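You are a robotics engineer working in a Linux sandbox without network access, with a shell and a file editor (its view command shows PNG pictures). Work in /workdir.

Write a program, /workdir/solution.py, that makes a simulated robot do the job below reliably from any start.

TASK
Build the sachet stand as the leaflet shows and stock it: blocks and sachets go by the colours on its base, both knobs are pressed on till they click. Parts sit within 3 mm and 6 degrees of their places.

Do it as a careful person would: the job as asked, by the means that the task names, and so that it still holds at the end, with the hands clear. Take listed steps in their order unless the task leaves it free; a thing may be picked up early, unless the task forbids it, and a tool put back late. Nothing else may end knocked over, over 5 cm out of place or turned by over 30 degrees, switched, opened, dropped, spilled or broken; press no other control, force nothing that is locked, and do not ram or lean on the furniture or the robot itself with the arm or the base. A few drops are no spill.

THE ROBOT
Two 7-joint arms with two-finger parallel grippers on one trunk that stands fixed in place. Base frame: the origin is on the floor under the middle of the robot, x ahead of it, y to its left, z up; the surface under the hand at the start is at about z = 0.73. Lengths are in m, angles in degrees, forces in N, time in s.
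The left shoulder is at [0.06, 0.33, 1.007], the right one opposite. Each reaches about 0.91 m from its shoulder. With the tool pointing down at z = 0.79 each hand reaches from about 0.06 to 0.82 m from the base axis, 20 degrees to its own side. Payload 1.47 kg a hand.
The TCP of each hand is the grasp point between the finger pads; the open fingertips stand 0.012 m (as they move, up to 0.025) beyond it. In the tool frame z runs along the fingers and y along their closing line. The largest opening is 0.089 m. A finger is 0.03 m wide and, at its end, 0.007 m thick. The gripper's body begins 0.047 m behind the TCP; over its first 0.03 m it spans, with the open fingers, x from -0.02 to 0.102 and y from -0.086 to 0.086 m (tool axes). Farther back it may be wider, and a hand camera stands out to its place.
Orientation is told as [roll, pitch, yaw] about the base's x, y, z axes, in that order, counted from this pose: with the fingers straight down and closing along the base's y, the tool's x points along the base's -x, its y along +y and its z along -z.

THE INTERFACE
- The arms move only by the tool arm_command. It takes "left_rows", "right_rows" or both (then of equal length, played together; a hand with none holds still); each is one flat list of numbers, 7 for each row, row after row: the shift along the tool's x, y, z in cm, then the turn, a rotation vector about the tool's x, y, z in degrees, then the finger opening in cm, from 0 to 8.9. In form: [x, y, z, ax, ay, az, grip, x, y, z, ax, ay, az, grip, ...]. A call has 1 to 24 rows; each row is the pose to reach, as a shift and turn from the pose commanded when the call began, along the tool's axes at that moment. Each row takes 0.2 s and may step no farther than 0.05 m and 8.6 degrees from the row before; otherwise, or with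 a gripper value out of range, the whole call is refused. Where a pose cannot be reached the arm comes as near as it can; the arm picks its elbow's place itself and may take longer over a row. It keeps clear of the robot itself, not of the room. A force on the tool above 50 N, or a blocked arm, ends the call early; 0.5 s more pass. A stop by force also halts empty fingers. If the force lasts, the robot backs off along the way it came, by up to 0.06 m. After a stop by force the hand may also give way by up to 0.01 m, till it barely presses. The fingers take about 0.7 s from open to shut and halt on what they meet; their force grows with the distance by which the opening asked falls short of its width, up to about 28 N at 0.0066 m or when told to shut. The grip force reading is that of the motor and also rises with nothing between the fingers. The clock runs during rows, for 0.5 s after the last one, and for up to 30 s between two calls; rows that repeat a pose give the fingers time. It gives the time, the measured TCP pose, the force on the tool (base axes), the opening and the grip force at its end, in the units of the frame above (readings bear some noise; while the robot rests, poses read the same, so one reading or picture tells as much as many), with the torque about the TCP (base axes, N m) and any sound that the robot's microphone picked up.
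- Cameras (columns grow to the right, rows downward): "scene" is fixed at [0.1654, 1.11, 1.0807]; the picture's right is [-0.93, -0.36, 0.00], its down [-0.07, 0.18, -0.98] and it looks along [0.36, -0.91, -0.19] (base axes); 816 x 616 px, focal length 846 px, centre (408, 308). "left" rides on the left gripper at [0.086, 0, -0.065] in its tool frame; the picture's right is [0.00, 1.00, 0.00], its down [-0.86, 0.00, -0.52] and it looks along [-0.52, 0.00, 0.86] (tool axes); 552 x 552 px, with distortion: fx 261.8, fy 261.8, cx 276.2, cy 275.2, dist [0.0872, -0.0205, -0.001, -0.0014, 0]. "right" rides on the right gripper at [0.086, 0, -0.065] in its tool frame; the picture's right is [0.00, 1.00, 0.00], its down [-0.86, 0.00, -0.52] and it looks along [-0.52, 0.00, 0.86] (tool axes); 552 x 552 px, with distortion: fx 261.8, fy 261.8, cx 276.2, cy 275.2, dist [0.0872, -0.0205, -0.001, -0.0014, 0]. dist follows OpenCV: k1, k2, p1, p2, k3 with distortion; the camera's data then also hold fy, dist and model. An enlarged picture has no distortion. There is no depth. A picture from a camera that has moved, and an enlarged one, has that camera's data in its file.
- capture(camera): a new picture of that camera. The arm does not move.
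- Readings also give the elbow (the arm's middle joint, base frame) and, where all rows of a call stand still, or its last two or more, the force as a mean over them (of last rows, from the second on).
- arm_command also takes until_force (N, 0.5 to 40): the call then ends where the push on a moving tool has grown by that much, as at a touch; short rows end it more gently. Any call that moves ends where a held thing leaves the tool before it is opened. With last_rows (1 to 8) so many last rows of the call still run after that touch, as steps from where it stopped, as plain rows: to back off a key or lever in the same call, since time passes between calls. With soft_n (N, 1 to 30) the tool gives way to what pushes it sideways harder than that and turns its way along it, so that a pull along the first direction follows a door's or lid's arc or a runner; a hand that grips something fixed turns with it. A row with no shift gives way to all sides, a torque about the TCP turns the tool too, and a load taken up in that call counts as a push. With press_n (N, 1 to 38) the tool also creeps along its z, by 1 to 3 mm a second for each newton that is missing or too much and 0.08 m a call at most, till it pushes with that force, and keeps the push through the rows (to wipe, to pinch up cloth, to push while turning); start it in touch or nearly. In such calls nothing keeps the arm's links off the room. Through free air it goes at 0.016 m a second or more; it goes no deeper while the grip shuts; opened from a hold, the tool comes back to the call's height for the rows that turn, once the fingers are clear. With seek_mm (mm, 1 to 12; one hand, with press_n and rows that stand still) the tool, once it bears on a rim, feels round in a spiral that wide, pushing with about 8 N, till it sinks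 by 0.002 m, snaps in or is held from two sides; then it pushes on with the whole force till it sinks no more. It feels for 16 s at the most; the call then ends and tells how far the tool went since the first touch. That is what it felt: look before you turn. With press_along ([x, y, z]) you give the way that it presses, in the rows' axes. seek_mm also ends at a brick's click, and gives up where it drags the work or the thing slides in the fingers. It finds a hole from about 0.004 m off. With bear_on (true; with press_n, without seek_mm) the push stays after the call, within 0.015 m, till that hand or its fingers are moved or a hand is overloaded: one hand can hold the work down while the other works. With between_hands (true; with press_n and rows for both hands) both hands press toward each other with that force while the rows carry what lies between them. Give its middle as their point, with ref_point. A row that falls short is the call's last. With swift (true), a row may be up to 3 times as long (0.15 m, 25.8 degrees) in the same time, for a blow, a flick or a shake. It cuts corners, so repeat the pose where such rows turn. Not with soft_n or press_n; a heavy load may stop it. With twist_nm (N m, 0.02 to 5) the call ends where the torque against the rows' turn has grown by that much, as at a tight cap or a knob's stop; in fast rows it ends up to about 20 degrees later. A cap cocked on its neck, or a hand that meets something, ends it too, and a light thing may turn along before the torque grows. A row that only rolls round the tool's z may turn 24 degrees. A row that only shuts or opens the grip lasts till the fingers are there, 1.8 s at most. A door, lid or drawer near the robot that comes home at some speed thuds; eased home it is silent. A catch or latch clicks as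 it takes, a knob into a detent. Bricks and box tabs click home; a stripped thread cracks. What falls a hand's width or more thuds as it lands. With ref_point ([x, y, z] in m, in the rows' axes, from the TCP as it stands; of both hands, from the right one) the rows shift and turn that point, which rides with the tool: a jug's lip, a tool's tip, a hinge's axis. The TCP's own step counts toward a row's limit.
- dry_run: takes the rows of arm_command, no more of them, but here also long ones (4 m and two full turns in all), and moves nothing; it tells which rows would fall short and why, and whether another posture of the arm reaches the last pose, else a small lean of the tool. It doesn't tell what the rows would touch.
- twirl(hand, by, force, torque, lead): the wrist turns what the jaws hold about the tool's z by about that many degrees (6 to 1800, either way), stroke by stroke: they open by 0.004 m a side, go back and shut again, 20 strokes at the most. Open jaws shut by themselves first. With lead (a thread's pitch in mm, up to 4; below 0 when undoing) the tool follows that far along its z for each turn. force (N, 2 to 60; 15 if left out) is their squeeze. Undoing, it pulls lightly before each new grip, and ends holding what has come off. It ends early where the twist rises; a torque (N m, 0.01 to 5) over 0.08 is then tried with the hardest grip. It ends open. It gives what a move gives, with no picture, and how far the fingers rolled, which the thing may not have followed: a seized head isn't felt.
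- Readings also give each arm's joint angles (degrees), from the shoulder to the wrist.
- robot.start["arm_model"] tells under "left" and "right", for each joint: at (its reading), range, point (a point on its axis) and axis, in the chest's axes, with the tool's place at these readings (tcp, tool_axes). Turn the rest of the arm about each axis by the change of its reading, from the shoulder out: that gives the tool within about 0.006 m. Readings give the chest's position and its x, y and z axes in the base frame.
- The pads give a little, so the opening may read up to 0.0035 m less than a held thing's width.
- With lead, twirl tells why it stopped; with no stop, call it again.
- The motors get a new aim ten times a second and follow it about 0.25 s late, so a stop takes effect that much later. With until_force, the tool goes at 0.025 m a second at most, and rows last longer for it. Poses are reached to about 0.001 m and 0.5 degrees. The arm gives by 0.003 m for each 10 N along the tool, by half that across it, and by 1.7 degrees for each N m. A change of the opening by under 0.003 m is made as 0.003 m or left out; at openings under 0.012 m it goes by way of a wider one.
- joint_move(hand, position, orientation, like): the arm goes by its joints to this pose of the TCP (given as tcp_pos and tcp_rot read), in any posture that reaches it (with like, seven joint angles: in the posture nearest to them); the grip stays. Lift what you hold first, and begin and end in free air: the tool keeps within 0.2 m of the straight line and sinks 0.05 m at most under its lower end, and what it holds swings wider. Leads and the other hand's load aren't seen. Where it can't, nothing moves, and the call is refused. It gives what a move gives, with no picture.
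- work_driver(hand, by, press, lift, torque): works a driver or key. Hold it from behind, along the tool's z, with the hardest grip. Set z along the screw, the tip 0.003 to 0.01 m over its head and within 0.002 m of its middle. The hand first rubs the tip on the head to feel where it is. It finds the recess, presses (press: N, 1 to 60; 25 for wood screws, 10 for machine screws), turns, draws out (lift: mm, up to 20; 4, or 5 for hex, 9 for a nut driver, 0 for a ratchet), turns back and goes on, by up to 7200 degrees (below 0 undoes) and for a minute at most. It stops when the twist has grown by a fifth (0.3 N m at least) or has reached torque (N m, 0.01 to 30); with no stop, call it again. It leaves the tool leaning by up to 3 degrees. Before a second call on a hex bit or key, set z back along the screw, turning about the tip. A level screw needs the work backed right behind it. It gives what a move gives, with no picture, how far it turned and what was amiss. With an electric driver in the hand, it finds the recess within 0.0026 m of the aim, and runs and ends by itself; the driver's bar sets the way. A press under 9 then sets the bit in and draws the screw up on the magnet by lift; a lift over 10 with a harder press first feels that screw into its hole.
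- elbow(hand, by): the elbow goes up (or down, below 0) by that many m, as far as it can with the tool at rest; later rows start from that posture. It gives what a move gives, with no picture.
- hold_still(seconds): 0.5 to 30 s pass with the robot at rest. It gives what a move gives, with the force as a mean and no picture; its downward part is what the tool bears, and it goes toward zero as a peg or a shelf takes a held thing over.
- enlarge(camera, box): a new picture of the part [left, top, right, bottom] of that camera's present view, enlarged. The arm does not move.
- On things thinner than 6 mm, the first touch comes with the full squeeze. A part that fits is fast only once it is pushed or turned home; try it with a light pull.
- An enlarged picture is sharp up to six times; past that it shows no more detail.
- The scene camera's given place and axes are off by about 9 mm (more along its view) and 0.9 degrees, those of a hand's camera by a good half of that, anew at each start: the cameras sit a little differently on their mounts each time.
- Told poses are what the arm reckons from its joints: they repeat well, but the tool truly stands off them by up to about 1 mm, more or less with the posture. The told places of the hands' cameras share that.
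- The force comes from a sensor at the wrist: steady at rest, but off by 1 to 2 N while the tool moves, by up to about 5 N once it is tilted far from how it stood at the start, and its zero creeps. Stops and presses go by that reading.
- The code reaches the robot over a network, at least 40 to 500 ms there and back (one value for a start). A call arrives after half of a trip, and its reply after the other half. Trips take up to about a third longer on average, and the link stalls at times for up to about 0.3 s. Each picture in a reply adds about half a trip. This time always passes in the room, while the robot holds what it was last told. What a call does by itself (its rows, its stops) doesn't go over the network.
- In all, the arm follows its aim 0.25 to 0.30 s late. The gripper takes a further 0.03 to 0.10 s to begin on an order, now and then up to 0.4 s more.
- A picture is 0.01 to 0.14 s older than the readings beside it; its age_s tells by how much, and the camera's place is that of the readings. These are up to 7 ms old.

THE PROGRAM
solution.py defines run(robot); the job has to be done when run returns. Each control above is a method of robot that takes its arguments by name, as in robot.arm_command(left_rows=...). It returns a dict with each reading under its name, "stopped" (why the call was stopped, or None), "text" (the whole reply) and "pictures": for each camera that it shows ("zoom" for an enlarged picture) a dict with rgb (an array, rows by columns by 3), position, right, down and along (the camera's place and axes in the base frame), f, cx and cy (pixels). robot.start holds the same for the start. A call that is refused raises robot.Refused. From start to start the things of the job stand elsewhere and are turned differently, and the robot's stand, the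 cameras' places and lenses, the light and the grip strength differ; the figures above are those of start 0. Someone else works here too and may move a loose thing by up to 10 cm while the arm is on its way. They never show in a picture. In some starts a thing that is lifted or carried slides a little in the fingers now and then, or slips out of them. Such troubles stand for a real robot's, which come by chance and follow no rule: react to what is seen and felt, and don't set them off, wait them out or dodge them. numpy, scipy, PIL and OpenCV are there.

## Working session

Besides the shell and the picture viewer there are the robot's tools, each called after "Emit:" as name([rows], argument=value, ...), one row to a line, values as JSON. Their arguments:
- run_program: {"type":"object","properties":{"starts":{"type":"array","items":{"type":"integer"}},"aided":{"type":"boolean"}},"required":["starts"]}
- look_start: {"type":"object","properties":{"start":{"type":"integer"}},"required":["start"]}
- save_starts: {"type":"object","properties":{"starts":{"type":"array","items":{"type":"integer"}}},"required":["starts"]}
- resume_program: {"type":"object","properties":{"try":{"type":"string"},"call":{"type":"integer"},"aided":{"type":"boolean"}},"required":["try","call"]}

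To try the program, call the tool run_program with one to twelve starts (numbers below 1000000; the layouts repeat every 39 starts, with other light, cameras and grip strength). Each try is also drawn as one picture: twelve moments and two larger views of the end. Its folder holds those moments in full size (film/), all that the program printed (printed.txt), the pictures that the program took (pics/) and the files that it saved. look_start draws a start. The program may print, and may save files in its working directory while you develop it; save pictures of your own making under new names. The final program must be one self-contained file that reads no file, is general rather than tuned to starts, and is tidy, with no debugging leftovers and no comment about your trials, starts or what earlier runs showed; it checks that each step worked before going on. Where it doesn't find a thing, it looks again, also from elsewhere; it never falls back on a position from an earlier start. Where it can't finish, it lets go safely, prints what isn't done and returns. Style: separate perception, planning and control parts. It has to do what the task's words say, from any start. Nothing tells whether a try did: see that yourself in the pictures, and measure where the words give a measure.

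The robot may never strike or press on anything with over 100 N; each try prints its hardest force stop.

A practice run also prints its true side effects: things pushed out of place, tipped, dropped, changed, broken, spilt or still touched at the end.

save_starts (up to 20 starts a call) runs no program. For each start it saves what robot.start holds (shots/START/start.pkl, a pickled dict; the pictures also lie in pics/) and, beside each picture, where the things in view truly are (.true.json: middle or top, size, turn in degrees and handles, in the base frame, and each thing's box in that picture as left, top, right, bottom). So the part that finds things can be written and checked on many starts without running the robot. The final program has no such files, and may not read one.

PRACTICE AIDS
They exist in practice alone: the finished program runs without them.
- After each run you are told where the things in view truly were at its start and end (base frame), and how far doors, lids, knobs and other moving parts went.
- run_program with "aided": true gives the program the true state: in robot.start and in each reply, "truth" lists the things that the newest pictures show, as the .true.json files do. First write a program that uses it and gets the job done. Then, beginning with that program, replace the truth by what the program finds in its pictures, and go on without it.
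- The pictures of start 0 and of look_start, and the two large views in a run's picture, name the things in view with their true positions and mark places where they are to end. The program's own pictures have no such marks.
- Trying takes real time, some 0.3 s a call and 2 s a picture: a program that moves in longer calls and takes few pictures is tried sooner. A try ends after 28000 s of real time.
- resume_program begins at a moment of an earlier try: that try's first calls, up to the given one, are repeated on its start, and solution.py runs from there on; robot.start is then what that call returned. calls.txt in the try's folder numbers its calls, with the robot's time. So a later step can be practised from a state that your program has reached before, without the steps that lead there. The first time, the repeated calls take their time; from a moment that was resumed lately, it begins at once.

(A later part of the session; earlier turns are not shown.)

Emit:
run_program(starts=[86,87,88,89,90,91,92,93,94,95,96,97])

```text
start 86: the program ran to its end; ended at 803 s after 455 calls; force stops 0; side effects: none; picture: runs/045_start86/film.png
truly, at the start (base frame, m): stand base middle [0.543, 0.088, 0.738], turned -90.0 degrees; end board middle [0.477, 0.322, 0.816], turned 0.0 degrees; side rail middle [0.545, 0.398, 0.755], turned 0.0 degrees; end board middle [0.613, 0.322, 0.816], turned 0.0 degrees; side rail middle [0.545, 0.36, 0.755], turned 0.0 degrees; top bar middle [0.446, 0.022, 0.736], turned -91.0 degrees; drinks sign middle [0.545, 0.284, 0.758], turned 0.0 degrees; sachet block middle [0.704, -0.107, 0.748], turned 117.0 degrees; lime sachet middle [0.529, -0.185, 0.775], turned -90.0 degrees; lime sachet middle [0.631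, -0.185, 0.775], turned -90.0 degrees; sachet block middle [0.38, -0.062, 0.748], turned 82.0 degrees; cherry sachet middle [0.459, -0.185, 0.775], turned -90.0 degrees; cherry sachet middle [0.561, -0.185, 0.775], turned -90.0 degrees; sachet block middle [0.554, -0.088, 0.748], turned -8.0 degrees; plum sachet middle [0.493, -0.185, 0.775], turned -90.0 degrees; plum sachet middle [0.595, -0.185, 0.775], turned -90.0 degrees
truly, at the end (base frame, m): stand base middle [0.543, 0.088, 0.738], turned -90.0 degrees; end board middle [0.543, -0.017, 0.817], turned 1.0 degrees; side rail middle [0.584, 0.088, 0.766], turned -90.0 degrees; end board middle [0.542, 0.192, 0.817], turned 1.0 degrees; side rail middle [0.501, 0.087, 0.766], turned -90.0 degrees; top bar middle [0.542, 0.087, 0.877], turned -90.0 degrees; drinks sign middle [0.542, 0.087, 0.898], turned -89.0 degrees; sachet block middle [0.542, 0.154, 0.759], turned -180.0 degrees; lime sachet middle [0.543, 0.142, 0.786], turned -179.0 degrees; lime sachet middle [0.543, 0.167, 0.786], turned -179.0 degrees; sachet block middle [0.543, 0.088, 0.759], turned -179.0 degrees; cherry sachet middle [0.544, 0.076, 0.786], turned -179.0 degrees; cherry sachet middle [0.543, 0.103, 0.786], turned 1.0 degrees; sachet block middle [0.543, 0.022, 0.759], turned 1.0 degrees; plum sachet middle [0.543, 0.007, 0.786], turned 1.0 degrees; plum sachet middle [0.543, 0.034, 0.786], turned 1.0 degrees
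END calls 455 sim 802.6 real 1028 waiting 593 | fitted 17

start 87: the program ran to its end; ended at 690 s after 465 calls; force stops 0; side effects: none; picture: runs/045_start87/film.png
truly, at the start (base frame, m): stand base middle [0.605, -0.089, 0.738], turned -88.0 degrees; end board middle [0.527, 0.122, 0.816], turned 0.0 degrees; side rail middle [0.595, 0.198, 0.755], turned 0.0 degrees; end board middle [0.663, 0.122, 0.816], turned 0.0 degrees; side rail middle [0.595, 0.16, 0.755], turned 0.0 degrees; top bar middle [0.468, -0.074, 0.736], turned -87.0 degrees; drinks sign middle [0.595, 0.084, 0.758], turned 0.0 degrees; sachet block middle [0.742, -0.28, 0.748], turned 107.0 degrees; lime sachet middle [0.579, -0.385, 0.775], turned -90.0 degrees; lime sachet middle [0.681, -0.385, 0.775], turned -90.0 degrees; sachet block middle [0.481, -0.281, 0.748], turned -10.0 degrees; cherry sachet middle [0.509, -0.385, 0.775], turned -90.0 degrees; cherry sachet middle [0.611, -0.385, 0.775], turned -90.0 degrees; sachet block middle [0.646, -0.286, 0.748], turned 5.0 degrees; plum sachet middle [0.543, -0.385, 0.775], turned -90.0 degrees; plum sachet middle [0.645, -0.385, 0.775], turned -90.0 degrees
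truly, at the end (base frame, m): stand base middle [0.605, -0.089, 0.738], turned -88.0 degrees; end board middle [0.602, 0.015, 0.817], turned 2.0 degrees; side rail middle [0.563, -0.092, 0.766], turned -88.0 degrees; end board middle [0.609, -0.195, 0.817], turned 2.0 degrees; side rail middle [0.647, -0.089, 0.766], turned -88.0 degrees; top bar middle [0.605, -0.09, 0.877], turned -88.0 degrees; drinks sign middle [0.605, -0.09, 0.898], turned -88.0 degrees; sachet block middle [0.603, -0.023, 0.759], turned -178.0 degrees; lime sachet middle [0.604, -0.038, 0.786], turned 2.0 degrees; lime sachet middle [0.603, -0.011, 0.786], turned 2.0 degrees; sachet block middle [0.606, -0.089, 0.759], turned 2.0 degrees; cherry sachet middle [0.607, -0.101, 0.786], turned 2.0 degrees; cherry sachet middle [0.606, -0.074, 0.786], turned 2.0 degrees; sachet block middle [0.608, -0.155, 0.759], turned -178.0 degrees; plum sachet middle [0.608, -0.168, 0.786], turned 2.0 degrees; plum sachet middle [0.608, -0.14, 0.786], turned -178.0 degrees
END calls 465 sim 689.8 real 914 waiting 546 | fitted 17

start 88: the program ran to its end; ended at 831 s after 494 calls; force stops 0; side effects: none; picture: runs/045_start88/film.png
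truly, at the start (base frame, m): stand base middle [0.67, 0.013, 0.738], turned -109.0 degrees; end board middle [0.577, 0.222, 0.816], turned 0.0 degrees; side rail middle [0.645, 0.298, 0.755], turned 0.0 degrees; end board middle [0.713, 0.222, 0.816], turned 0.0 degrees; side rail middle [0.645, 0.26, 0.755], turned 0.0 degrees; top bar middle [0.505, 0.023, 0.736], turned -99.0 degrees; drinks sign middle [0.645, 0.184, 0.758], turned 0.0 degrees; sachet block middle [0.856, -0.156, 0.748], turned -79.0 degrees; lime sachet middle [0.63, -0.285, 0.775], turned -90.0 degrees; lime sachet middle [0.732, -0.285, 0.775], turned -90.0 degrees; sachet block middle [0.552, -0.17, 0.748], turned -176.0 degrees; cherry sachet middle [0.559, -0.285, 0.775], turned -90.0 degrees; cherry sachet middle [0.661, -0.285, 0.775], turned -90.0 degrees; sachet block middle [0.757, -0.173, 0.748], turned 8.0 degrees; plum sachet middle [0.593, -0.285, 0.775], turned -90.0 degrees; plum sachet middle [0.695, -0.285, 0.775], turned -90.0 degrees
truly, at the end (base frame, m): stand base middle [0.67, 0.013, 0.738], turned -109.0 degrees; end board middle [0.637, -0.087, 0.817], turned -19.0 degrees; side rail middle [0.631, 0.026, 0.766], turned -109.0 degrees; end board middle [0.705, 0.112, 0.817], turned -19.0 degrees; side rail middle [0.71, -0.001, 0.766], turned 71.0 degrees; top bar middle [0.67, 0.012, 0.877], turned -109.0 degrees; drinks sign middle [0.67, 0.012, 0.898], turned -109.0 degrees; sachet block middle [0.692, 0.075, 0.759], turned -18.0 degrees; lime sachet middle [0.689, 0.064, 0.786], turned 162.0 degrees; lime sachet middle [0.697, 0.089, 0.786], turned 161.0 degrees; sachet block middle [0.671, 0.013, 0.759], turned 161.0 degrees; cherry sachet middle [0.667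, 0.001, 0.786], turned 161.0 degrees; cherry sachet middle [0.676, 0.024, 0.786], turned 161.0 degrees; sachet block middle [0.65, -0.05, 0.759], turned -18.0 degrees; plum sachet middle [0.645, -0.064, 0.786], turned -18.0 degrees; plum sachet middle [0.654, -0.036, 0.786], turned 162.0 degrees
END calls 494 sim 830.6 real 1196 waiting 624 | fitted 17

start 89: the program ran to its end; ended at 933 s after 518 calls; force stops 0; side effects: none; picture: runs/045_start89/film.png
truly, at the start (base frame, m): stand base middle [0.626, 0.104, 0.738], turned -95.0 degrees; end board middle [0.527, 0.322, 0.816], turned 0.0 degrees; side rail middle [0.595, 0.398, 0.755], turned 0.0 degrees; end board middle [0.663, 0.322, 0.816], turned 0.0 degrees; side rail middle [0.595, 0.36, 0.755], turned 0.0 degrees; top bar middle [0.44, 0.102, 0.736], turned -91.0 degrees; drinks sign middle [0.595, 0.284, 0.758], turned 0.0 degrees; sachet block middle [0.7, -0.086, 0.748], turned -85.0 degrees; lime sachet middle [0.579, -0.185, 0.775], turned -90.0 degrees; lime sachet middle [0.681, -0.185, 0.775], turned -90.0 degrees; sachet block middle [0.444, -0.098, 0.748], turned 63.0 degrees; cherry sachet middle [0.509, -0.185, 0.775], turned -90.0 degrees; cherry sachet middle [0.611, -0.185, 0.775], turned -90.0 degrees; sachet block middle [0.558, -0.07, 0.748], turned 0.0 degrees; plum sachet middle [0.543, -0.185, 0.775], turned -90.0 degrees; plum sachet middle [0.645, -0.185, 0.775], turned -90.0 degrees
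truly, at the end (base frame, m): stand base middle [0.626, 0.104, 0.738], turned -94.0 degrees; end board middle [0.618, 0.0, 0.817], turned -4.0 degrees; side rail middle [0.667, 0.101, 0.766], turned 86.0 degrees; end board middle [0.634, 0.209, 0.817], turned -4.0 degrees; side rail middle [0.584, 0.107, 0.766], turned -94.0 degrees; top bar middle [0.626, 0.104, 0.877], turned -94.0 degrees; drinks sign middle [0.626, 0.104, 0.898], turned -94.0 degrees; sachet block middle [0.631, 0.17, 0.759], turned 175.0 degrees; lime sachet middle [0.63, 0.158, 0.786], turned 175.0 degrees; lime sachet middle [0.632, 0.184, 0.786], turned 175.0 degrees; sachet block middle [0.626, 0.104, 0.759], turned 176.0 degrees; cherry sachet middle [0.626, 0.092, 0.786], turned 176.0 degrees; cherry sachet middle [0.627, 0.117, 0.786], turned 176.0 degrees; sachet block middle [0.621, 0.039, 0.759], turned -4.0 degrees; plum sachet middle [0.621, 0.025, 0.786], turned 176.0 degrees; plum sachet middle [0.623, 0.052, 0.786], turned 176.0 degrees
the red block was not between the fingers; END calls 518 sim 932.8 real 1207 waiting 662 | fitted 17

start 90: the program ran to its end; ended at 900 s after 518 calls; force stops 0; side effects: none; picture: runs/045_start90/film.png
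truly, at the start (base frame, m): stand base middle [0.622, -0.016, 0.738], turned -87.0 degrees; end board middle [0.527, 0.222, 0.816], turned 0.0 degrees; side rail middle [0.595, 0.298, 0.755], turned 0.0 degrees; end board middle [0.663, 0.222, 0.816], turned 0.0 degrees; side rail middle [0.595, 0.26, 0.755], turned 0.0 degrees; top bar middle [0.474, -0.015, 0.736], turned 112.0 degrees; drinks sign middle [0.595, 0.184, 0.758], turned 0.0 degrees; sachet block middle [0.739, -0.182, 0.748], turned -111.0 degrees; lime sachet middle [0.58, -0.285, 0.775], turned -90.0 degrees; lime sachet middle [0.682, -0.285, 0.775], turned -90.0 degrees; sachet block middle [0.463, -0.19, 0.748], turned 13.0 degrees; cherry sachet middle [0.509, -0.285, 0.775], turned -90.0 degrees; cherry sachet middle [0.611, -0.285, 0.775], turned -90.0 degrees; sachet block middle [0.619, -0.194, 0.748], turned 172.0 degrees; plum sachet middle [0.543, -0.285, 0.775], turned -90.0 degrees; plum sachet middle [0.645, -0.285, 0.775], turned -90.0 degrees
truly, at the end (base frame, m): stand base middle [0.622, -0.016, 0.738], turned -87.0 degrees; end board middle [0.627, -0.121, 0.817], turned 3.0 degrees; side rail middle [0.58, -0.018, 0.766], turned -87.0 degrees; end board middle [0.617, 0.089, 0.817], turned 3.0 degrees; side rail middle [0.664, -0.014, 0.766], turned 93.0 degrees; top bar middle [0.622, -0.016, 0.877], turned 93.0 degrees; drinks sign middle [0.622, -0.016, 0.898], turned -87.0 degrees; sachet block middle [0.619, 0.05, 0.759], turned 3.0 degrees; lime sachet middle [0.621, 0.038, 0.786], turned -177.0 degrees; lime sachet middle [0.619, 0.062, 0.786], turned -177.0 degrees; sachet block middle [0.622, -0.016, 0.759], turned 3.0 degrees; cherry sachet middle [0.623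, -0.028, 0.786], turned 3.0 degrees; cherry sachet middle [0.623, -0.003, 0.786], turned -177.0 degrees; sachet block middle [0.626, -0.082, 0.759], turned -177.0 degrees; plum sachet middle [0.626, -0.096, 0.786], turned 3.0 degrees; plum sachet middle [0.625, -0.069, 0.786], turned -177.0 degrees
the end board slipped out of the fingers; END calls 518 sim 899.4 real 1059 waiting 658 | fitted 17

start 91: the program ran to its end; ended at 805 s after 495 calls; force stops 0; side effects: none; picture: runs/045_start91/film.png
truly, at the start (base frame, m): stand base middle [0.703, 0.034, 0.738], turned -92.0 degrees; end board middle [0.577, 0.272, 0.816], turned 0.0 degrees; side rail middle [0.645, 0.348, 0.755], turned 0.0 degrees; end board middle [0.713, 0.272, 0.816], turned 0.0 degrees; side rail middle [0.645, 0.31, 0.755], turned 0.0 degrees; top bar middle [0.538, 0.061, 0.736], turned -77.0 degrees; drinks sign middle [0.645, 0.234, 0.758], turned 0.0 degrees; sachet block middle [0.814, -0.104, 0.748], turned 75.0 degrees; lime sachet middle [0.63, -0.235, 0.775], turned -90.0 degrees; lime sachet middle [0.732, -0.235, 0.775], turned -90.0 degrees; sachet block middle [0.509, -0.139, 0.748], turned -93.0 degrees; cherry sachet middle [0.559, -0.235, 0.775], turned -90.0 degrees; cherry sachet middle [0.661, -0.235, 0.775], turned -90.0 degrees; sachet block middle [0.697, -0.146, 0.748], turned -5.0 degrees; plum sachet middle [0.593, -0.235, 0.775], turned -90.0 degrees; plum sachet middle [0.695, -0.235, 0.775], turned -90.0 degrees
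truly, at the end (base frame, m): stand base middle [0.703, 0.034, 0.738], turned -92.0 degrees; end board middle [0.699, -0.071, 0.817], turned -2.0 degrees; side rail middle [0.661, 0.036, 0.766], turned 88.0 degrees; end board middle [0.707, 0.139, 0.817], turned -2.0 degrees; side rail middle [0.745, 0.033, 0.766], turned -92.0 degrees; top bar middle [0.703, 0.034, 0.877], turned -92.0 degrees; drinks sign middle [0.703, 0.034, 0.898], turned -91.0 degrees; sachet block middle [0.706, 0.101, 0.759], turned 178.0 degrees; lime sachet middle [0.705, 0.088, 0.786], turned 178.0 degrees; lime sachet middle [0.706, 0.113, 0.786], turned 178.0 degrees; sachet block middle [0.703, 0.034, 0.759], turned -1.0 degrees; cherry sachet middle [0.703, 0.02, 0.786], turned 179.0 degrees; cherry sachet middle [0.704, 0.047, 0.786], turned 179.0 degrees; sachet block middle [0.701, -0.032, 0.759], turned -2.0 degrees; plum sachet middle [0.701, -0.047, 0.786], turned 178.0 degrees; plum sachet middle [0.703, -0.017, 0.786], turned 178.0 degrees
END calls 495 sim 805.0 real 1024 waiting 602 | fitted 17

start 92: the program ran to its end; ended at 834 s after 496 calls; force stops 0; side effects: none; picture: runs/045_start92/film.png
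truly, at the start (base frame, m): stand base middle [0.546, 0.013, 0.738], turned -90.0 degrees; end board middle [0.427, 0.222, 0.816], turned 0.0 degrees; side rail middle [0.495, 0.298, 0.755], turned 0.0 degrees; end board middle [0.563, 0.222, 0.816], turned 0.0 degrees; side rail middle [0.495, 0.26, 0.755], turned 0.0 degrees; top bar middle [0.405, 0.015, 0.736], turned -77.0 degrees; drinks sign middle [0.495, 0.184, 0.758], turned 0.0 degrees; sachet block middle [0.664, -0.111, 0.748], turned 57.0 degrees; lime sachet middle [0.48, -0.285, 0.775], turned -90.0 degrees; lime sachet middle [0.582, -0.285, 0.775], turned -90.0 degrees; sachet block middle [0.355, -0.156, 0.748], turned 3.0 degrees; cherry sachet middle [0.409, -0.285, 0.775], turned -90.0 degrees; cherry sachet middle [0.511, -0.285, 0.775], turned -90.0 degrees; sachet block middle [0.485, -0.18, 0.748], turned -134.0 degrees; plum sachet middle [0.443, -0.285, 0.775], turned -90.0 degrees; plum sachet middle [0.545, -0.285, 0.775], turned -90.0 degrees
truly, at the end (base frame, m): stand base middle [0.546, 0.013, 0.738], turned -90.0 degrees; end board middle [0.546, -0.092, 0.817], turned 0.0 degrees; side rail middle [0.504, 0.013, 0.766], turned 90.0 degrees; end board middle [0.546, 0.118, 0.817], turned 0.0 degrees; side rail middle [0.588, 0.013, 0.766], turned 90.0 degrees; top bar middle [0.546, 0.013, 0.877], turned -90.0 degrees; drinks sign middle [0.546, 0.013, 0.898], turned -89.0 degrees; sachet block middle [0.546, 0.08, 0.759], turned -180.0 degrees; lime sachet middle [0.546, 0.068, 0.786], turned 0.0 degrees; lime sachet middle [0.547, 0.092, 0.786], turned 0.0 degrees; sachet block middle [0.546, 0.013, 0.759], turned 1.0 degrees; cherry sachet middle [0.547, -0.002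, 0.786], turned -179.0 degrees; cherry sachet middle [0.547, 0.025, 0.786], turned -179.0 degrees; sachet block middle [0.547, -0.053, 0.759], turned -180.0 degrees; plum sachet middle [0.547, -0.068, 0.786], turned 0.0 degrees; plum sachet middle [0.547, -0.041, 0.786], turned 1.0 degrees
the knob is not where it was; END calls 496 sim 834.3 real 1067 waiting 609 | fitted 17

start 93: the program ran to its end; ended at 837 s after 552 calls; force stops 0; side effects: none; picture: runs/045_start93/film.png
truly, at the start (base frame, m): stand base middle [0.601, -0.108, 0.738], turned -79.0 degrees; end board middle [0.527, 0.122, 0.816], turned 0.0 degrees; side rail middle [0.595, 0.198, 0.755], turned 0.0 degrees; end board middle [0.663, 0.122, 0.816], turned 0.0 degrees; side rail middle [0.595, 0.16, 0.755], turned 0.0 degrees; top bar middle [0.464, -0.104, 0.736], turned 102.0 degrees; drinks sign middle [0.595, 0.084, 0.758], turned 0.0 degrees; sachet block middle [0.738, -0.34, 0.748], turned -106.0 degrees; lime sachet middle [0.58, -0.385, 0.775], turned -90.0 degrees; lime sachet middle [0.682, -0.385, 0.775], turned -90.0 degrees; sachet block middle [0.499, -0.3, 0.748], turned 13.0 degrees; cherry sachet middle [0.509, -0.385, 0.775], turned -90.0 degrees; cherry sachet middle [0.611, -0.385, 0.775], turned -90.0 degrees; sachet block middle [0.614, -0.29, 0.748], turned -3.0 degrees; plum sachet middle [0.543, -0.385, 0.775], turned -90.0 degrees; plum sachet middle [0.645, -0.385, 0.775], turned -90.0 degrees
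truly, at the end (base frame, m): stand base middle [0.601, -0.108, 0.738], turned -79.0 degrees; end board middle [0.581, -0.004, 0.817], turned 11.0 degrees; side rail middle [0.559, -0.115, 0.766], turned -79.0 degrees; end board middle [0.621, -0.211, 0.817], turned 11.0 degrees; side rail middle [0.642, -0.1, 0.766], turned 101.0 degrees; top bar middle [0.601, -0.107, 0.877], turned -79.0 degrees; drinks sign middle [0.601, -0.107, 0.898], turned 100.0 degrees; sachet block middle [0.589, -0.043, 0.759], turned 11.0 degrees; lime sachet middle [0.592, -0.058, 0.786], turned 11.0 degrees; lime sachet middle [0.586, -0.028, 0.786], turned 11.0 degrees; sachet block middle [0.601, -0.108, 0.759], turned 11.0 degrees; cherry sachet middle [0.604, -0.12, 0.786], turned 11.0 degrees; cherry sachet middle [0.598, -0.093, 0.786], turned 11.0 degrees; sachet block middle [0.613, -0.173, 0.759], turned 11.0 degrees; plum sachet middle [0.616, -0.184, 0.786], turned 11.0 degrees; plum sachet middle [0.611, -0.161, 0.786], turned 11.0 degrees
the side rail slipped out of the fingers; the knob does not go in; END calls 552 sim 836.7 real 1121 waiting 675 | fitted 17

start 94: the program ran to its end; ended at 1241 s after 627 calls; force stops 0; side effects: none; picture: runs/045_start94/film.png
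truly, at the start (base frame, m): stand base middle [0.554, -0.083, 0.738], turned -79.0 degrees; end board middle [0.477, 0.122, 0.816], turned 0.0 degrees; side rail middle [0.545, 0.198, 0.755], turned 0.0 degrees; end board middle [0.613, 0.122, 0.816], turned 0.0 degrees; side rail middle [0.545, 0.16, 0.755], turned 0.0 degrees; top bar middle [0.387, -0.091, 0.736], turned -86.0 degrees; drinks sign middle [0.545, 0.084, 0.758], turned 0.0 degrees; sachet block middle [0.721, -0.263, 0.748], turned 0.0 degrees; lime sachet middle [0.53, -0.385, 0.775], turned -90.0 degrees; lime sachet middle [0.632, -0.385, 0.775], turned -90.0 degrees; sachet block middle [0.393, -0.369, 0.748], turned -17.0 degrees; cherry sachet middle [0.459, -0.385, 0.775], turned -90.0 degrees; cherry sachet middle [0.561, -0.385, 0.775], turned -90.0 degrees; sachet block middle [0.604, -0.277, 0.748], turned 9.0 degrees; plum sachet middle [0.493, -0.385, 0.775], turned -90.0 degrees; plum sachet middle [0.595, -0.385, 0.775], turned -90.0 degrees
truly, at the end (base frame, m): stand base middle [0.554, -0.083, 0.738], turned -79.0 degrees; end board middle [0.535, 0.02, 0.817], turned 11.0 degrees; side rail middle [0.595, -0.076, 0.766], turned -79.0 degrees; end board middle [0.573, -0.187, 0.817], turned -169.0 degrees; side rail middle [0.513, -0.091, 0.766], turned 101.0 degrees; top bar middle [0.554, -0.084, 0.877], turned -79.0 degrees; drinks sign middle [0.553, -0.084, 0.898], turned -79.0 degrees; sachet block middle [0.542, -0.019, 0.759], turned 10.0 degrees; lime sachet middle [0.544, -0.033, 0.786], turned 10.0 degrees; lime sachet middle [0.54, -0.007, 0.786], turned 10.0 degrees; sachet block middle [0.554, -0.083, 0.759], turned 11.0 degrees; cherry sachet middle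 [0.557, -0.095, 0.786], turned 11.0 degrees; cherry sachet middle [0.552, -0.071, 0.786], turned -169.0 degrees; sachet block middle [0.566, -0.149, 0.759], turned 11.0 degrees; plum sachet middle [0.568, -0.161, 0.786], turned -169.0 degrees; plum sachet middle [0.563, -0.134, 0.786], turned 11.0 degrees
the end board slipped out of the fingers; the side rail slipped out of the fingers; the side rail was not between the fingers; the side rail is not where it was; END calls 627 sim 1241.1 real 1279 waiting 789 | fitted 17

start 95: the program ran to its end; ended at 795 s after 478 calls; force stops 0; side effects: none; picture: runs/045_start95/film.png
truly, at the start (base frame, m): stand base middle [0.56, -0.047, 0.738], turned -87.0 degrees; end board middle [0.477, 0.172, 0.816], turned 0.0 degrees; side rail middle [0.545, 0.248, 0.755], turned 0.0 degrees; end board middle [0.613, 0.172, 0.816], turned 0.0 degrees; side rail middle [0.545, 0.21, 0.755], turned 0.0 degrees; top bar middle [0.406, -0.027, 0.736], turned 81.0 degrees; drinks sign middle [0.545, 0.134, 0.758], turned 0.0 degrees; sachet block middle [0.732, -0.272, 0.748], turned 178.0 degrees; lime sachet middle [0.53, -0.335, 0.775], turned -90.0 degrees; lime sachet middle [0.632, -0.335, 0.775], turned -90.0 degrees; sachet block middle [0.416, -0.215, 0.748], turned -77.0 degrees; cherry sachet middle [0.459, -0.335, 0.775], turned -90.0 degrees; cherry sachet middle [0.561, -0.335, 0.775], turned -90.0 degrees; sachet block middle [0.53, -0.239, 0.748], turned 123.0 degrees; plum sachet middle [0.493, -0.335, 0.775], turned -90.0 degrees; plum sachet middle [0.595, -0.335, 0.775], turned -90.0 degrees
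truly, at the end (base frame, m): stand base middle [0.56, -0.047, 0.738], turned -87.0 degrees; end board middle [0.566, -0.152, 0.817], turned 3.0 degrees; side rail middle [0.518, -0.049, 0.766], turned 93.0 degrees; end board middle [0.555, 0.058, 0.817], turned 3.0 degrees; side rail middle [0.602, -0.044, 0.766], turned 93.0 degrees; top bar middle [0.56, -0.047, 0.877], turned 93.0 degrees; drinks sign middle [0.56, -0.047, 0.898], turned -86.0 degrees; sachet block middle [0.557, 0.019, 0.759], turned -177.0 degrees; lime sachet middle [0.558, 0.007, 0.786], turned 3.0 degrees; lime sachet middle [0.557, 0.033, 0.786], turned 3.0 degrees; sachet block middle [0.56, -0.047, 0.759], turned 3.0 degrees; cherry sachet middle [0.561, -0.062, 0.786], turned 3.0 degrees; cherry sachet middle [0.559, -0.033, 0.786], turned 3.0 degrees; sachet block middle [0.564, -0.113, 0.759], turned 3.0 degrees; plum sachet middle [0.566, -0.127, 0.786], turned 3.0 degrees; plum sachet middle [0.563, -0.1, 0.786], turned -177.0 degrees
END calls 478 sim 795.2 real 1036 waiting 597 | fitted 17

start 96: the program ran to its end; ended at 1895 s after 1124 calls; force stops 0; side effects: none; picture: runs/045_start96/film.png
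truly, at the start (base frame, m): stand base middle [0.571, 0.048, 0.738], turned -87.0 degrees; end board middle [0.527, 0.272, 0.816], turned 0.0 degrees; side rail middle [0.595, 0.348, 0.755], turned 0.0 degrees; end board middle [0.663, 0.272, 0.816], turned 0.0 degrees; side rail middle [0.595, 0.31, 0.755], turned 0.0 degrees; top bar middle [0.437, 0.129, 0.736], turned 86.0 degrees; drinks sign middle [0.595, 0.234, 0.758], turned 0.0 degrees; sachet block middle [0.757, -0.162, 0.748], turned 175.0 degrees; lime sachet middle [0.58, -0.235, 0.775], turned -90.0 degrees; lime sachet middle [0.682, -0.235, 0.775], turned -90.0 degrees; sachet block middle [0.464, -0.148, 0.748], turned -156.0 degrees; cherry sachet middle [0.509, -0.235, 0.775], turned -90.0 degrees; cherry sachet middle [0.611, -0.235, 0.775], turned -90.0 degrees; sachet block middle [0.584, -0.136, 0.748], turned -20.0 degrees; plum sachet middle [0.543, -0.235, 0.775], turned -90.0 degrees; plum sachet middle [0.645, -0.235, 0.775], turned -90.0 degrees
truly, at the end (base frame, m): stand base middle [0.571, 0.048, 0.738], turned -87.0 degrees; end board middle [0.576, -0.056, 0.817], turned 3.0 degrees; side rail middle [0.529, 0.046, 0.766], turned -87.0 degrees; end board middle [0.567, 0.153, 0.817], turned 3.0 degrees; side rail middle [0.613, 0.05, 0.766], turned -87.0 degrees; top bar middle [0.571, 0.049, 0.877], turned 93.0 degrees; drinks sign middle [0.571, 0.049, 0.898], turned -87.0 degrees; sachet block middle [0.569, 0.114, 0.759], turned -177.0 degrees; lime sachet middle [0.569, 0.099, 0.786], turned -177.0 degrees; lime sachet middle [0.568, 0.127, 0.786], turned -177.0 degrees; sachet block middle [0.571, 0.049, 0.759], turned -177.0 degrees; cherry sachet middle [0.572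, 0.034, 0.786], turned 3.0 degrees; cherry sachet middle [0.571, 0.063, 0.786], turned 3.0 degrees; sachet block middle [0.575, -0.018, 0.759], turned 3.0 degrees; plum sachet middle [0.576, -0.033, 0.786], turned 3.0 degrees; plum sachet middle [0.575, -0.006, 0.786], turned 3.0 degrees
the knob is not where it was; the knob slipped out of the fingers; the knob is not where it was; the knob is not where it was; the knob is not where it was; END calls 1124 sim 1895.1 real 2118 waiting 1125 | fitted 17

start 97: the program ran to its end; ended at 882 s after 554 calls; force stops 0; side effects: none; picture: runs/045_start97/film.png
truly, at the start (base frame, m): stand base middle [0.631, -0.042, 0.738], turned -89.0 degrees; end board middle [0.527, 0.172, 0.816], turned 0.0 degrees; side rail middle [0.595, 0.248, 0.755], turned 0.0 degrees; end board middle [0.663, 0.172, 0.816], turned 0.0 degrees; side rail middle [0.595, 0.21, 0.755], turned 0.0 degrees; top bar middle [0.485, -0.033, 0.736], turned -82.0 degrees; drinks sign middle [0.595, 0.134, 0.758], turned 0.0 degrees; sachet block middle [0.743, -0.242, 0.748], turned -107.0 degrees; lime sachet middle [0.58, -0.335, 0.775], turned -90.0 degrees; lime sachet middle [0.682, -0.335, 0.775], turned -90.0 degrees; sachet block middle [0.496, -0.214, 0.748], turned -8.0 degrees; cherry sachet middle [0.509, -0.335, 0.775], turned -90.0 degrees; cherry sachet middle [0.611, -0.335, 0.775], turned -90.0 degrees; sachet block middle [0.593, -0.247, 0.748], turned 7.0 degrees; plum sachet middle [0.543, -0.335, 0.775], turned -90.0 degrees; plum sachet middle [0.645, -0.335, 0.775], turned -90.0 degrees
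truly, at the end (base frame, m): stand base middle [0.631, -0.042, 0.738], turned -89.0 degrees; end board middle [0.632, -0.147, 0.817], turned 1.0 degrees; side rail middle [0.589, -0.042, 0.766], turned 91.0 degrees; end board middle [0.629, 0.063, 0.817], turned 1.0 degrees; side rail middle [0.673, -0.041, 0.766], turned -89.0 degrees; top bar middle [0.631, -0.042, 0.877], turned -89.0 degrees; drinks sign middle [0.631, -0.042, 0.898], turned -90.0 degrees; sachet block middle [0.63, 0.024, 0.759], turned 1.0 degrees; lime sachet middle [0.631, 0.01, 0.786], turned 1.0 degrees; lime sachet middle [0.631, 0.037, 0.786], turned 1.0 degrees; sachet block middle [0.63, -0.042, 0.759], turned 1.0 degrees; cherry sachet middle [0.631, -0.057, 0.786], turned 1.0 degrees; cherry sachet middle [0.63, -0.028, 0.786], turned 1.0 degrees; sachet block middle [0.632, -0.108, 0.759], turned 1.0 degrees; plum sachet middle [0.633, -0.122, 0.786], turned 1.0 degrees; plum sachet middle [0.632, -0.095, 0.786], turned -179.0 degrees
the knob is not where it was; the sign does not sit right; END calls 554 sim 882.2 real 1148 waiting 666 | fitted 17
```

```bash
cd /workdir; ls runs | tail -15; grep -c snap runs/045_*/log.txt; ls src; wc -l src/*
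```

```text
044_start83
044_start84
044_start85
045_start86
045_start87
045_start88
045_start89
045_start90
045_start91
045_start92
045_start93
045_start94
045_start95
045_start96
045_start97
runs/045_start86/log.txt:2
runs/045_start87/log.txt:2
runs/045_start88/log.txt:2
runs/045_start89/log.txt:2
runs/045_start90/log.txt:2
runs/045_start91/log.txt:2
runs/045_start92/log.txt:2
runs/045_start93/log.txt:2
runs/045_start94/log.txt:2
runs/045_start95/log.txt:2
runs/045_start96/log.txt:2
runs/045_start97/log.txt:2
00_head.py
10_geometry.py
20_kit.py
30_edges.py
40_finding.py
42_search.py
45_scene.py
50_kinematics.py
55_planning.py
56_grasps.py
58_leaflet.py
70_control.py
80_crew.py
85_handling.py
90_task.py
    12 src/00_head.py
   204 src/10_geometry.py
   164 src/20_kit.py
   273 src/30_edges.py
   150 src/40_finding.py
   190 src/42_search.py
   259 src/45_scene.py
   114 src/50_kinematics.py
   116 src/55_planning.py
   341 src/56_grasps.py
   115 src/58_leaflet.py
   191 src/70_control.py
   168 src/80_crew.py
   203 src/85_handling.py
   167 src/90_task.py
  2667 total
```

```bash
cd /workdir; cat runs/045_start96/printed.txt | tail -40; cat dev/log.sh
```

```text
the knob is not where it was; the knob slipped out of the fingers; the knob is not where it was; the knob is not where it was; the knob is not where it was; END calls 1124 sim 1895.1 real 2118 waiting 1125 | fitted 17
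#!/bin/bash
# compact view of a run's prints: log.sh RUN[_startS] [from] [to]
f=$(ls -d /workdir/runs/$1*/ | head -1)log.txt
sed -e 's/stopped in row \([0-9]*\) ([a-z]* hand): the force on the tool chang.*/STOP \1/' -e 's/ err \[[^]]*\]//' -e 's/ T \[[^]]*\]//' -e 's/ in parent $//' -e 's/^   *//' $f | awk -v a=${2:-0} -v b=${3:-99999} '{ if (match($0,/(#|fit_)[0-9]+/)) {s=substr($0,RSTART,RLENGTH); gsub(/[^0-9]/,"",s); n=s+0} if (n>=a && n<=b) print }' | cut -c1-220
```

```bash
cd /workdir; grep -n "knob\|not where\|slipped" runs/045_start96/log.txt | cut -c1-200 | head -80
```

```text
10:   fit_031_identify 3.2s knob:392/0.90 (793.6 2.7 730.0 | -0.0 -0.0 -2.3)
11:   fit_031_identify 2.9s knob:392/0.81 (740.0 119.3 730.0 | 0.0 -0.0 -0.8)
69:== #98 158s knob left tilt 35 w26 bite 14 at (-4 2 30) z(0.50 -0.29 -0.82) open 44 cost 7.2 sites 2 (137.4s)
70:   fit_104_locate 0.1s knob:58/0.86 True
72:   fit_106_locate 0.1s knob:54/0.00 False
74:the knob is not where it was
75:-- #106 207s search knob from [792.42   3.66 740.49] (0.0s)
293:== #390 613s knob left tilt 10 w26 bite 11 at (-10 6 31) z(0.15 -0.09 -0.98) open 44 cost 3.8 sites 2 (3.0s)
294:   fit_392_locate 0.0s knob:95/0.85 True
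296:   fit_394_locate 0.0s knob:95/0.91 True
302:   fit_401_measure 5.7s base:273/0.89 end_board:317/0.85 end_board:189/0.92 side_rail:66/0.83 side_rail:316/0.94 red_block:34/0.97 green_block:21/1.00 blue_block:23/0.83 top_bar:804/0.96 knob:140/
305:   fit_406_measure 2.5s base:308/0.92 end_board:320/0.89 end_board:174/0.92 side_rail:66/0.82 side_rail:316/0.94 red_block:34/1.00 green_block:21/1.00 blue_block:70/0.70 top_bar:884/0.95 knob:213/
309:   fit_410_measure 5.8s base:274/0.90 end_board:292/0.91 end_board:158/0.91 side_rail:66/0.89 side_rail:316/0.95 red_block:36/0.94 green_block:21/1.00 blue_block:23/0.91 top_bar:671/0.98 knob:140/
311:   fit_415_inspect 1.4s base:277/0.91 end_board:304/0.88 end_board:158/0.92 side_rail:66/0.82 side_rail:316/0.93 red_block:37/0.95 green_block:21/1.00 blue_block:28/0.93 top_bar:773/0.97 knob:232/
316:   fit_423_inspect 1.7s base:276/0.87 end_board:283/0.90 end_board:157/0.92 side_rail:66/0.82 side_rail:314/0.95 red_block:36/0.97 green_block:21/1.00 blue_block:23/0.96 top_bar:755/0.98 knob:295/
318:fitted: knob
319:== #423 656s knob right tilt 22 w26 bite 11 at (-0 -0 34) z(0.30 0.17 -0.94) open 44 cost 4.8 sites 2 (2.0s)
320:   fit_429_locate 0.1s knob:70/0.81 True
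322:   fit_431_locate 0.0s knob:94/0.82 True
329:the knob slipped out of the fingers
330:-- #435 680s search knob from [763.29 -57.05 871.82] (0.0s)
332:-- #453 695s drag knob left tilt 30 by [-51.96  30.     0.  ] cost 10.5 (18.7s)
333:   fit_457_locate 0.0s knob:54/0.98 True
335:   fit_459_locate 0.0s knob:23/0.96 True
339:-- #463 744s search knob from [772.46  44.4  742.99] (0.0s)
341:-- #481 760s drag knob left tilt 30 by [-51.96  30.     0.  ] cost 7.0 (17.5s)
342:   fit_483_locate 0.0s knob:68/0.91 True
344:   fit_485_locate 0.0s knob:15/0.87 False
346:the knob is not where it was
347:-- #485 788s search knob from [818.5   22.14 743.01] (0.0s)
355:-- #617 996s drag knob left tilt 30 by [-51.96  30.     0.  ] cost 7.0 (16.3s)
356:   fit_621_locate 0.0s knob:56/0.91 True
358:   fit_623_locate 0.0s knob:23/0.83 True
362:-- #627 1045s search knob from [766.45  52.03 743.  ] (0.0s)
370:-- #760 1254s drag knob left tilt 30 by [-51.96  30.    -0.  ] cost 6.1 (16.1s)
371:   fit_764_locate 0.0s knob:50/0.98 True
373:   fit_766_locate 0.0s knob:15/0.93 False
375:the knob is not where it was
376:-- #766 1294s search knob from [815.08  26.7  743.  ] (0.0s)
384:== #900 1501s knob right tilt 28 w26 bite 17 at (11 -0 -5) z(-0.97 0.00 0.26) open 44 cost 3.3 sites 1 (52.9s)
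385:   fit_902_locate 0.0s knob:88/0.36 False
387:the knob is not where it was
388:-- #902 1535s search knob from [ 626.65 -101.19  790.36] (0.0s)
396:== #1029 1712s knob right tilt 56 w26 bite 8 at (17 -4 26) z(-0.56 0.17 -0.81) open 44 cost 10.4 sites 1 (16.4s)
397:   fit_1034_locate 0.0s knob:98/0.97 True
399:   fit_1036_locate 0.1s knob:96/0.91 True
406:-- #1043 1782s search knob from [ 720.58 -340.54  747.76] (0.0s)
408:== #1062 1798s knob right tilt 15 w26 bite 14 at (-5 0 32) z(-0.26 0.00 -0.97) open 44 cost 4.0 sites 2 (0.8s)
409:   fit_1064_locate 0.0s knob:95/0.93 True
411:   fit_1066_locate 0.0s knob:96/0.93 True
417:   fit_1073_measure 0.9s base:277/0.76 end_board:156/0.87 end_board:317/0.90 side_rail:66/0.91 side_rail:319/0.96 red_block:21/0.95 green_block:14/1.00 blue_block:17/1.00 top_bar:789/0.98 knob:152
420:   fit_1078_measure 3.3s base:329/0.76 end_board:156/0.88 end_board:372/0.87 side_rail:112/0.88 side_rail:341/0.95 red_block:62/0.98 green_block:66/0.79 blue_block:17/1.00 top_bar:870/0.96 knob:21
424:   fit_1082_measure 0.8s base:277/0.75 end_board:156/0.89 end_board:281/0.90 side_rail:66/0.86 side_rail:319/0.97 red_block:22/1.00 green_block:15/1.00 blue_block:17/1.00 top_bar:678/0.97 knob:150
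426:   fit_1087_inspect 0.6s base:303/0.79 end_board:156/0.88 end_board:299/0.92 side_rail:66/0.89 side_rail:361/0.98 red_block:22/1.00 green_block:24/0.88 blue_block:17/1.00 top_bar:766/0.99 knob:262
431:   fit_1095_inspect 0.5s base:293/0.77 end_board:156/0.88 end_board:287/0.87 side_rail:66/0.88 side_rail:361/0.96 red_block:21/0.95 green_block:14/0.93 blue_block:17/1.00 top_bar:746/0.99 knob:247
433:fitted: knob
443:   fit_1110_measure 1.1s base:345/0.88 sign:443/0.87 end_board:214/0.80 end_board:320/0.86 side_rail:121/0.93 side_rail:376/0.88 red_block:60/1.00 green_block:29/0.93 blue_block:22/0.91 top_bar:10
446:   fit_1115_measure 1.3s base:431/0.90 sign:540/0.89 end_board:236/0.81 end_board:392/0.86 side_rail:187/0.96 side_rail:465/0.89 red_block:118/0.92 green_block:26/0.96 blue_block:35/0.97 top_bar:1
450:   fit_1121_inspect 0.7s base:347/0.89 sign:451/0.83 end_board:227/0.82 end_board:266/0.86 side_rail:126/0.90 side_rail:376/0.90 red_block:61/0.98 green_block:29/0.97 blue_block:22/1.00 top_bar:85
```

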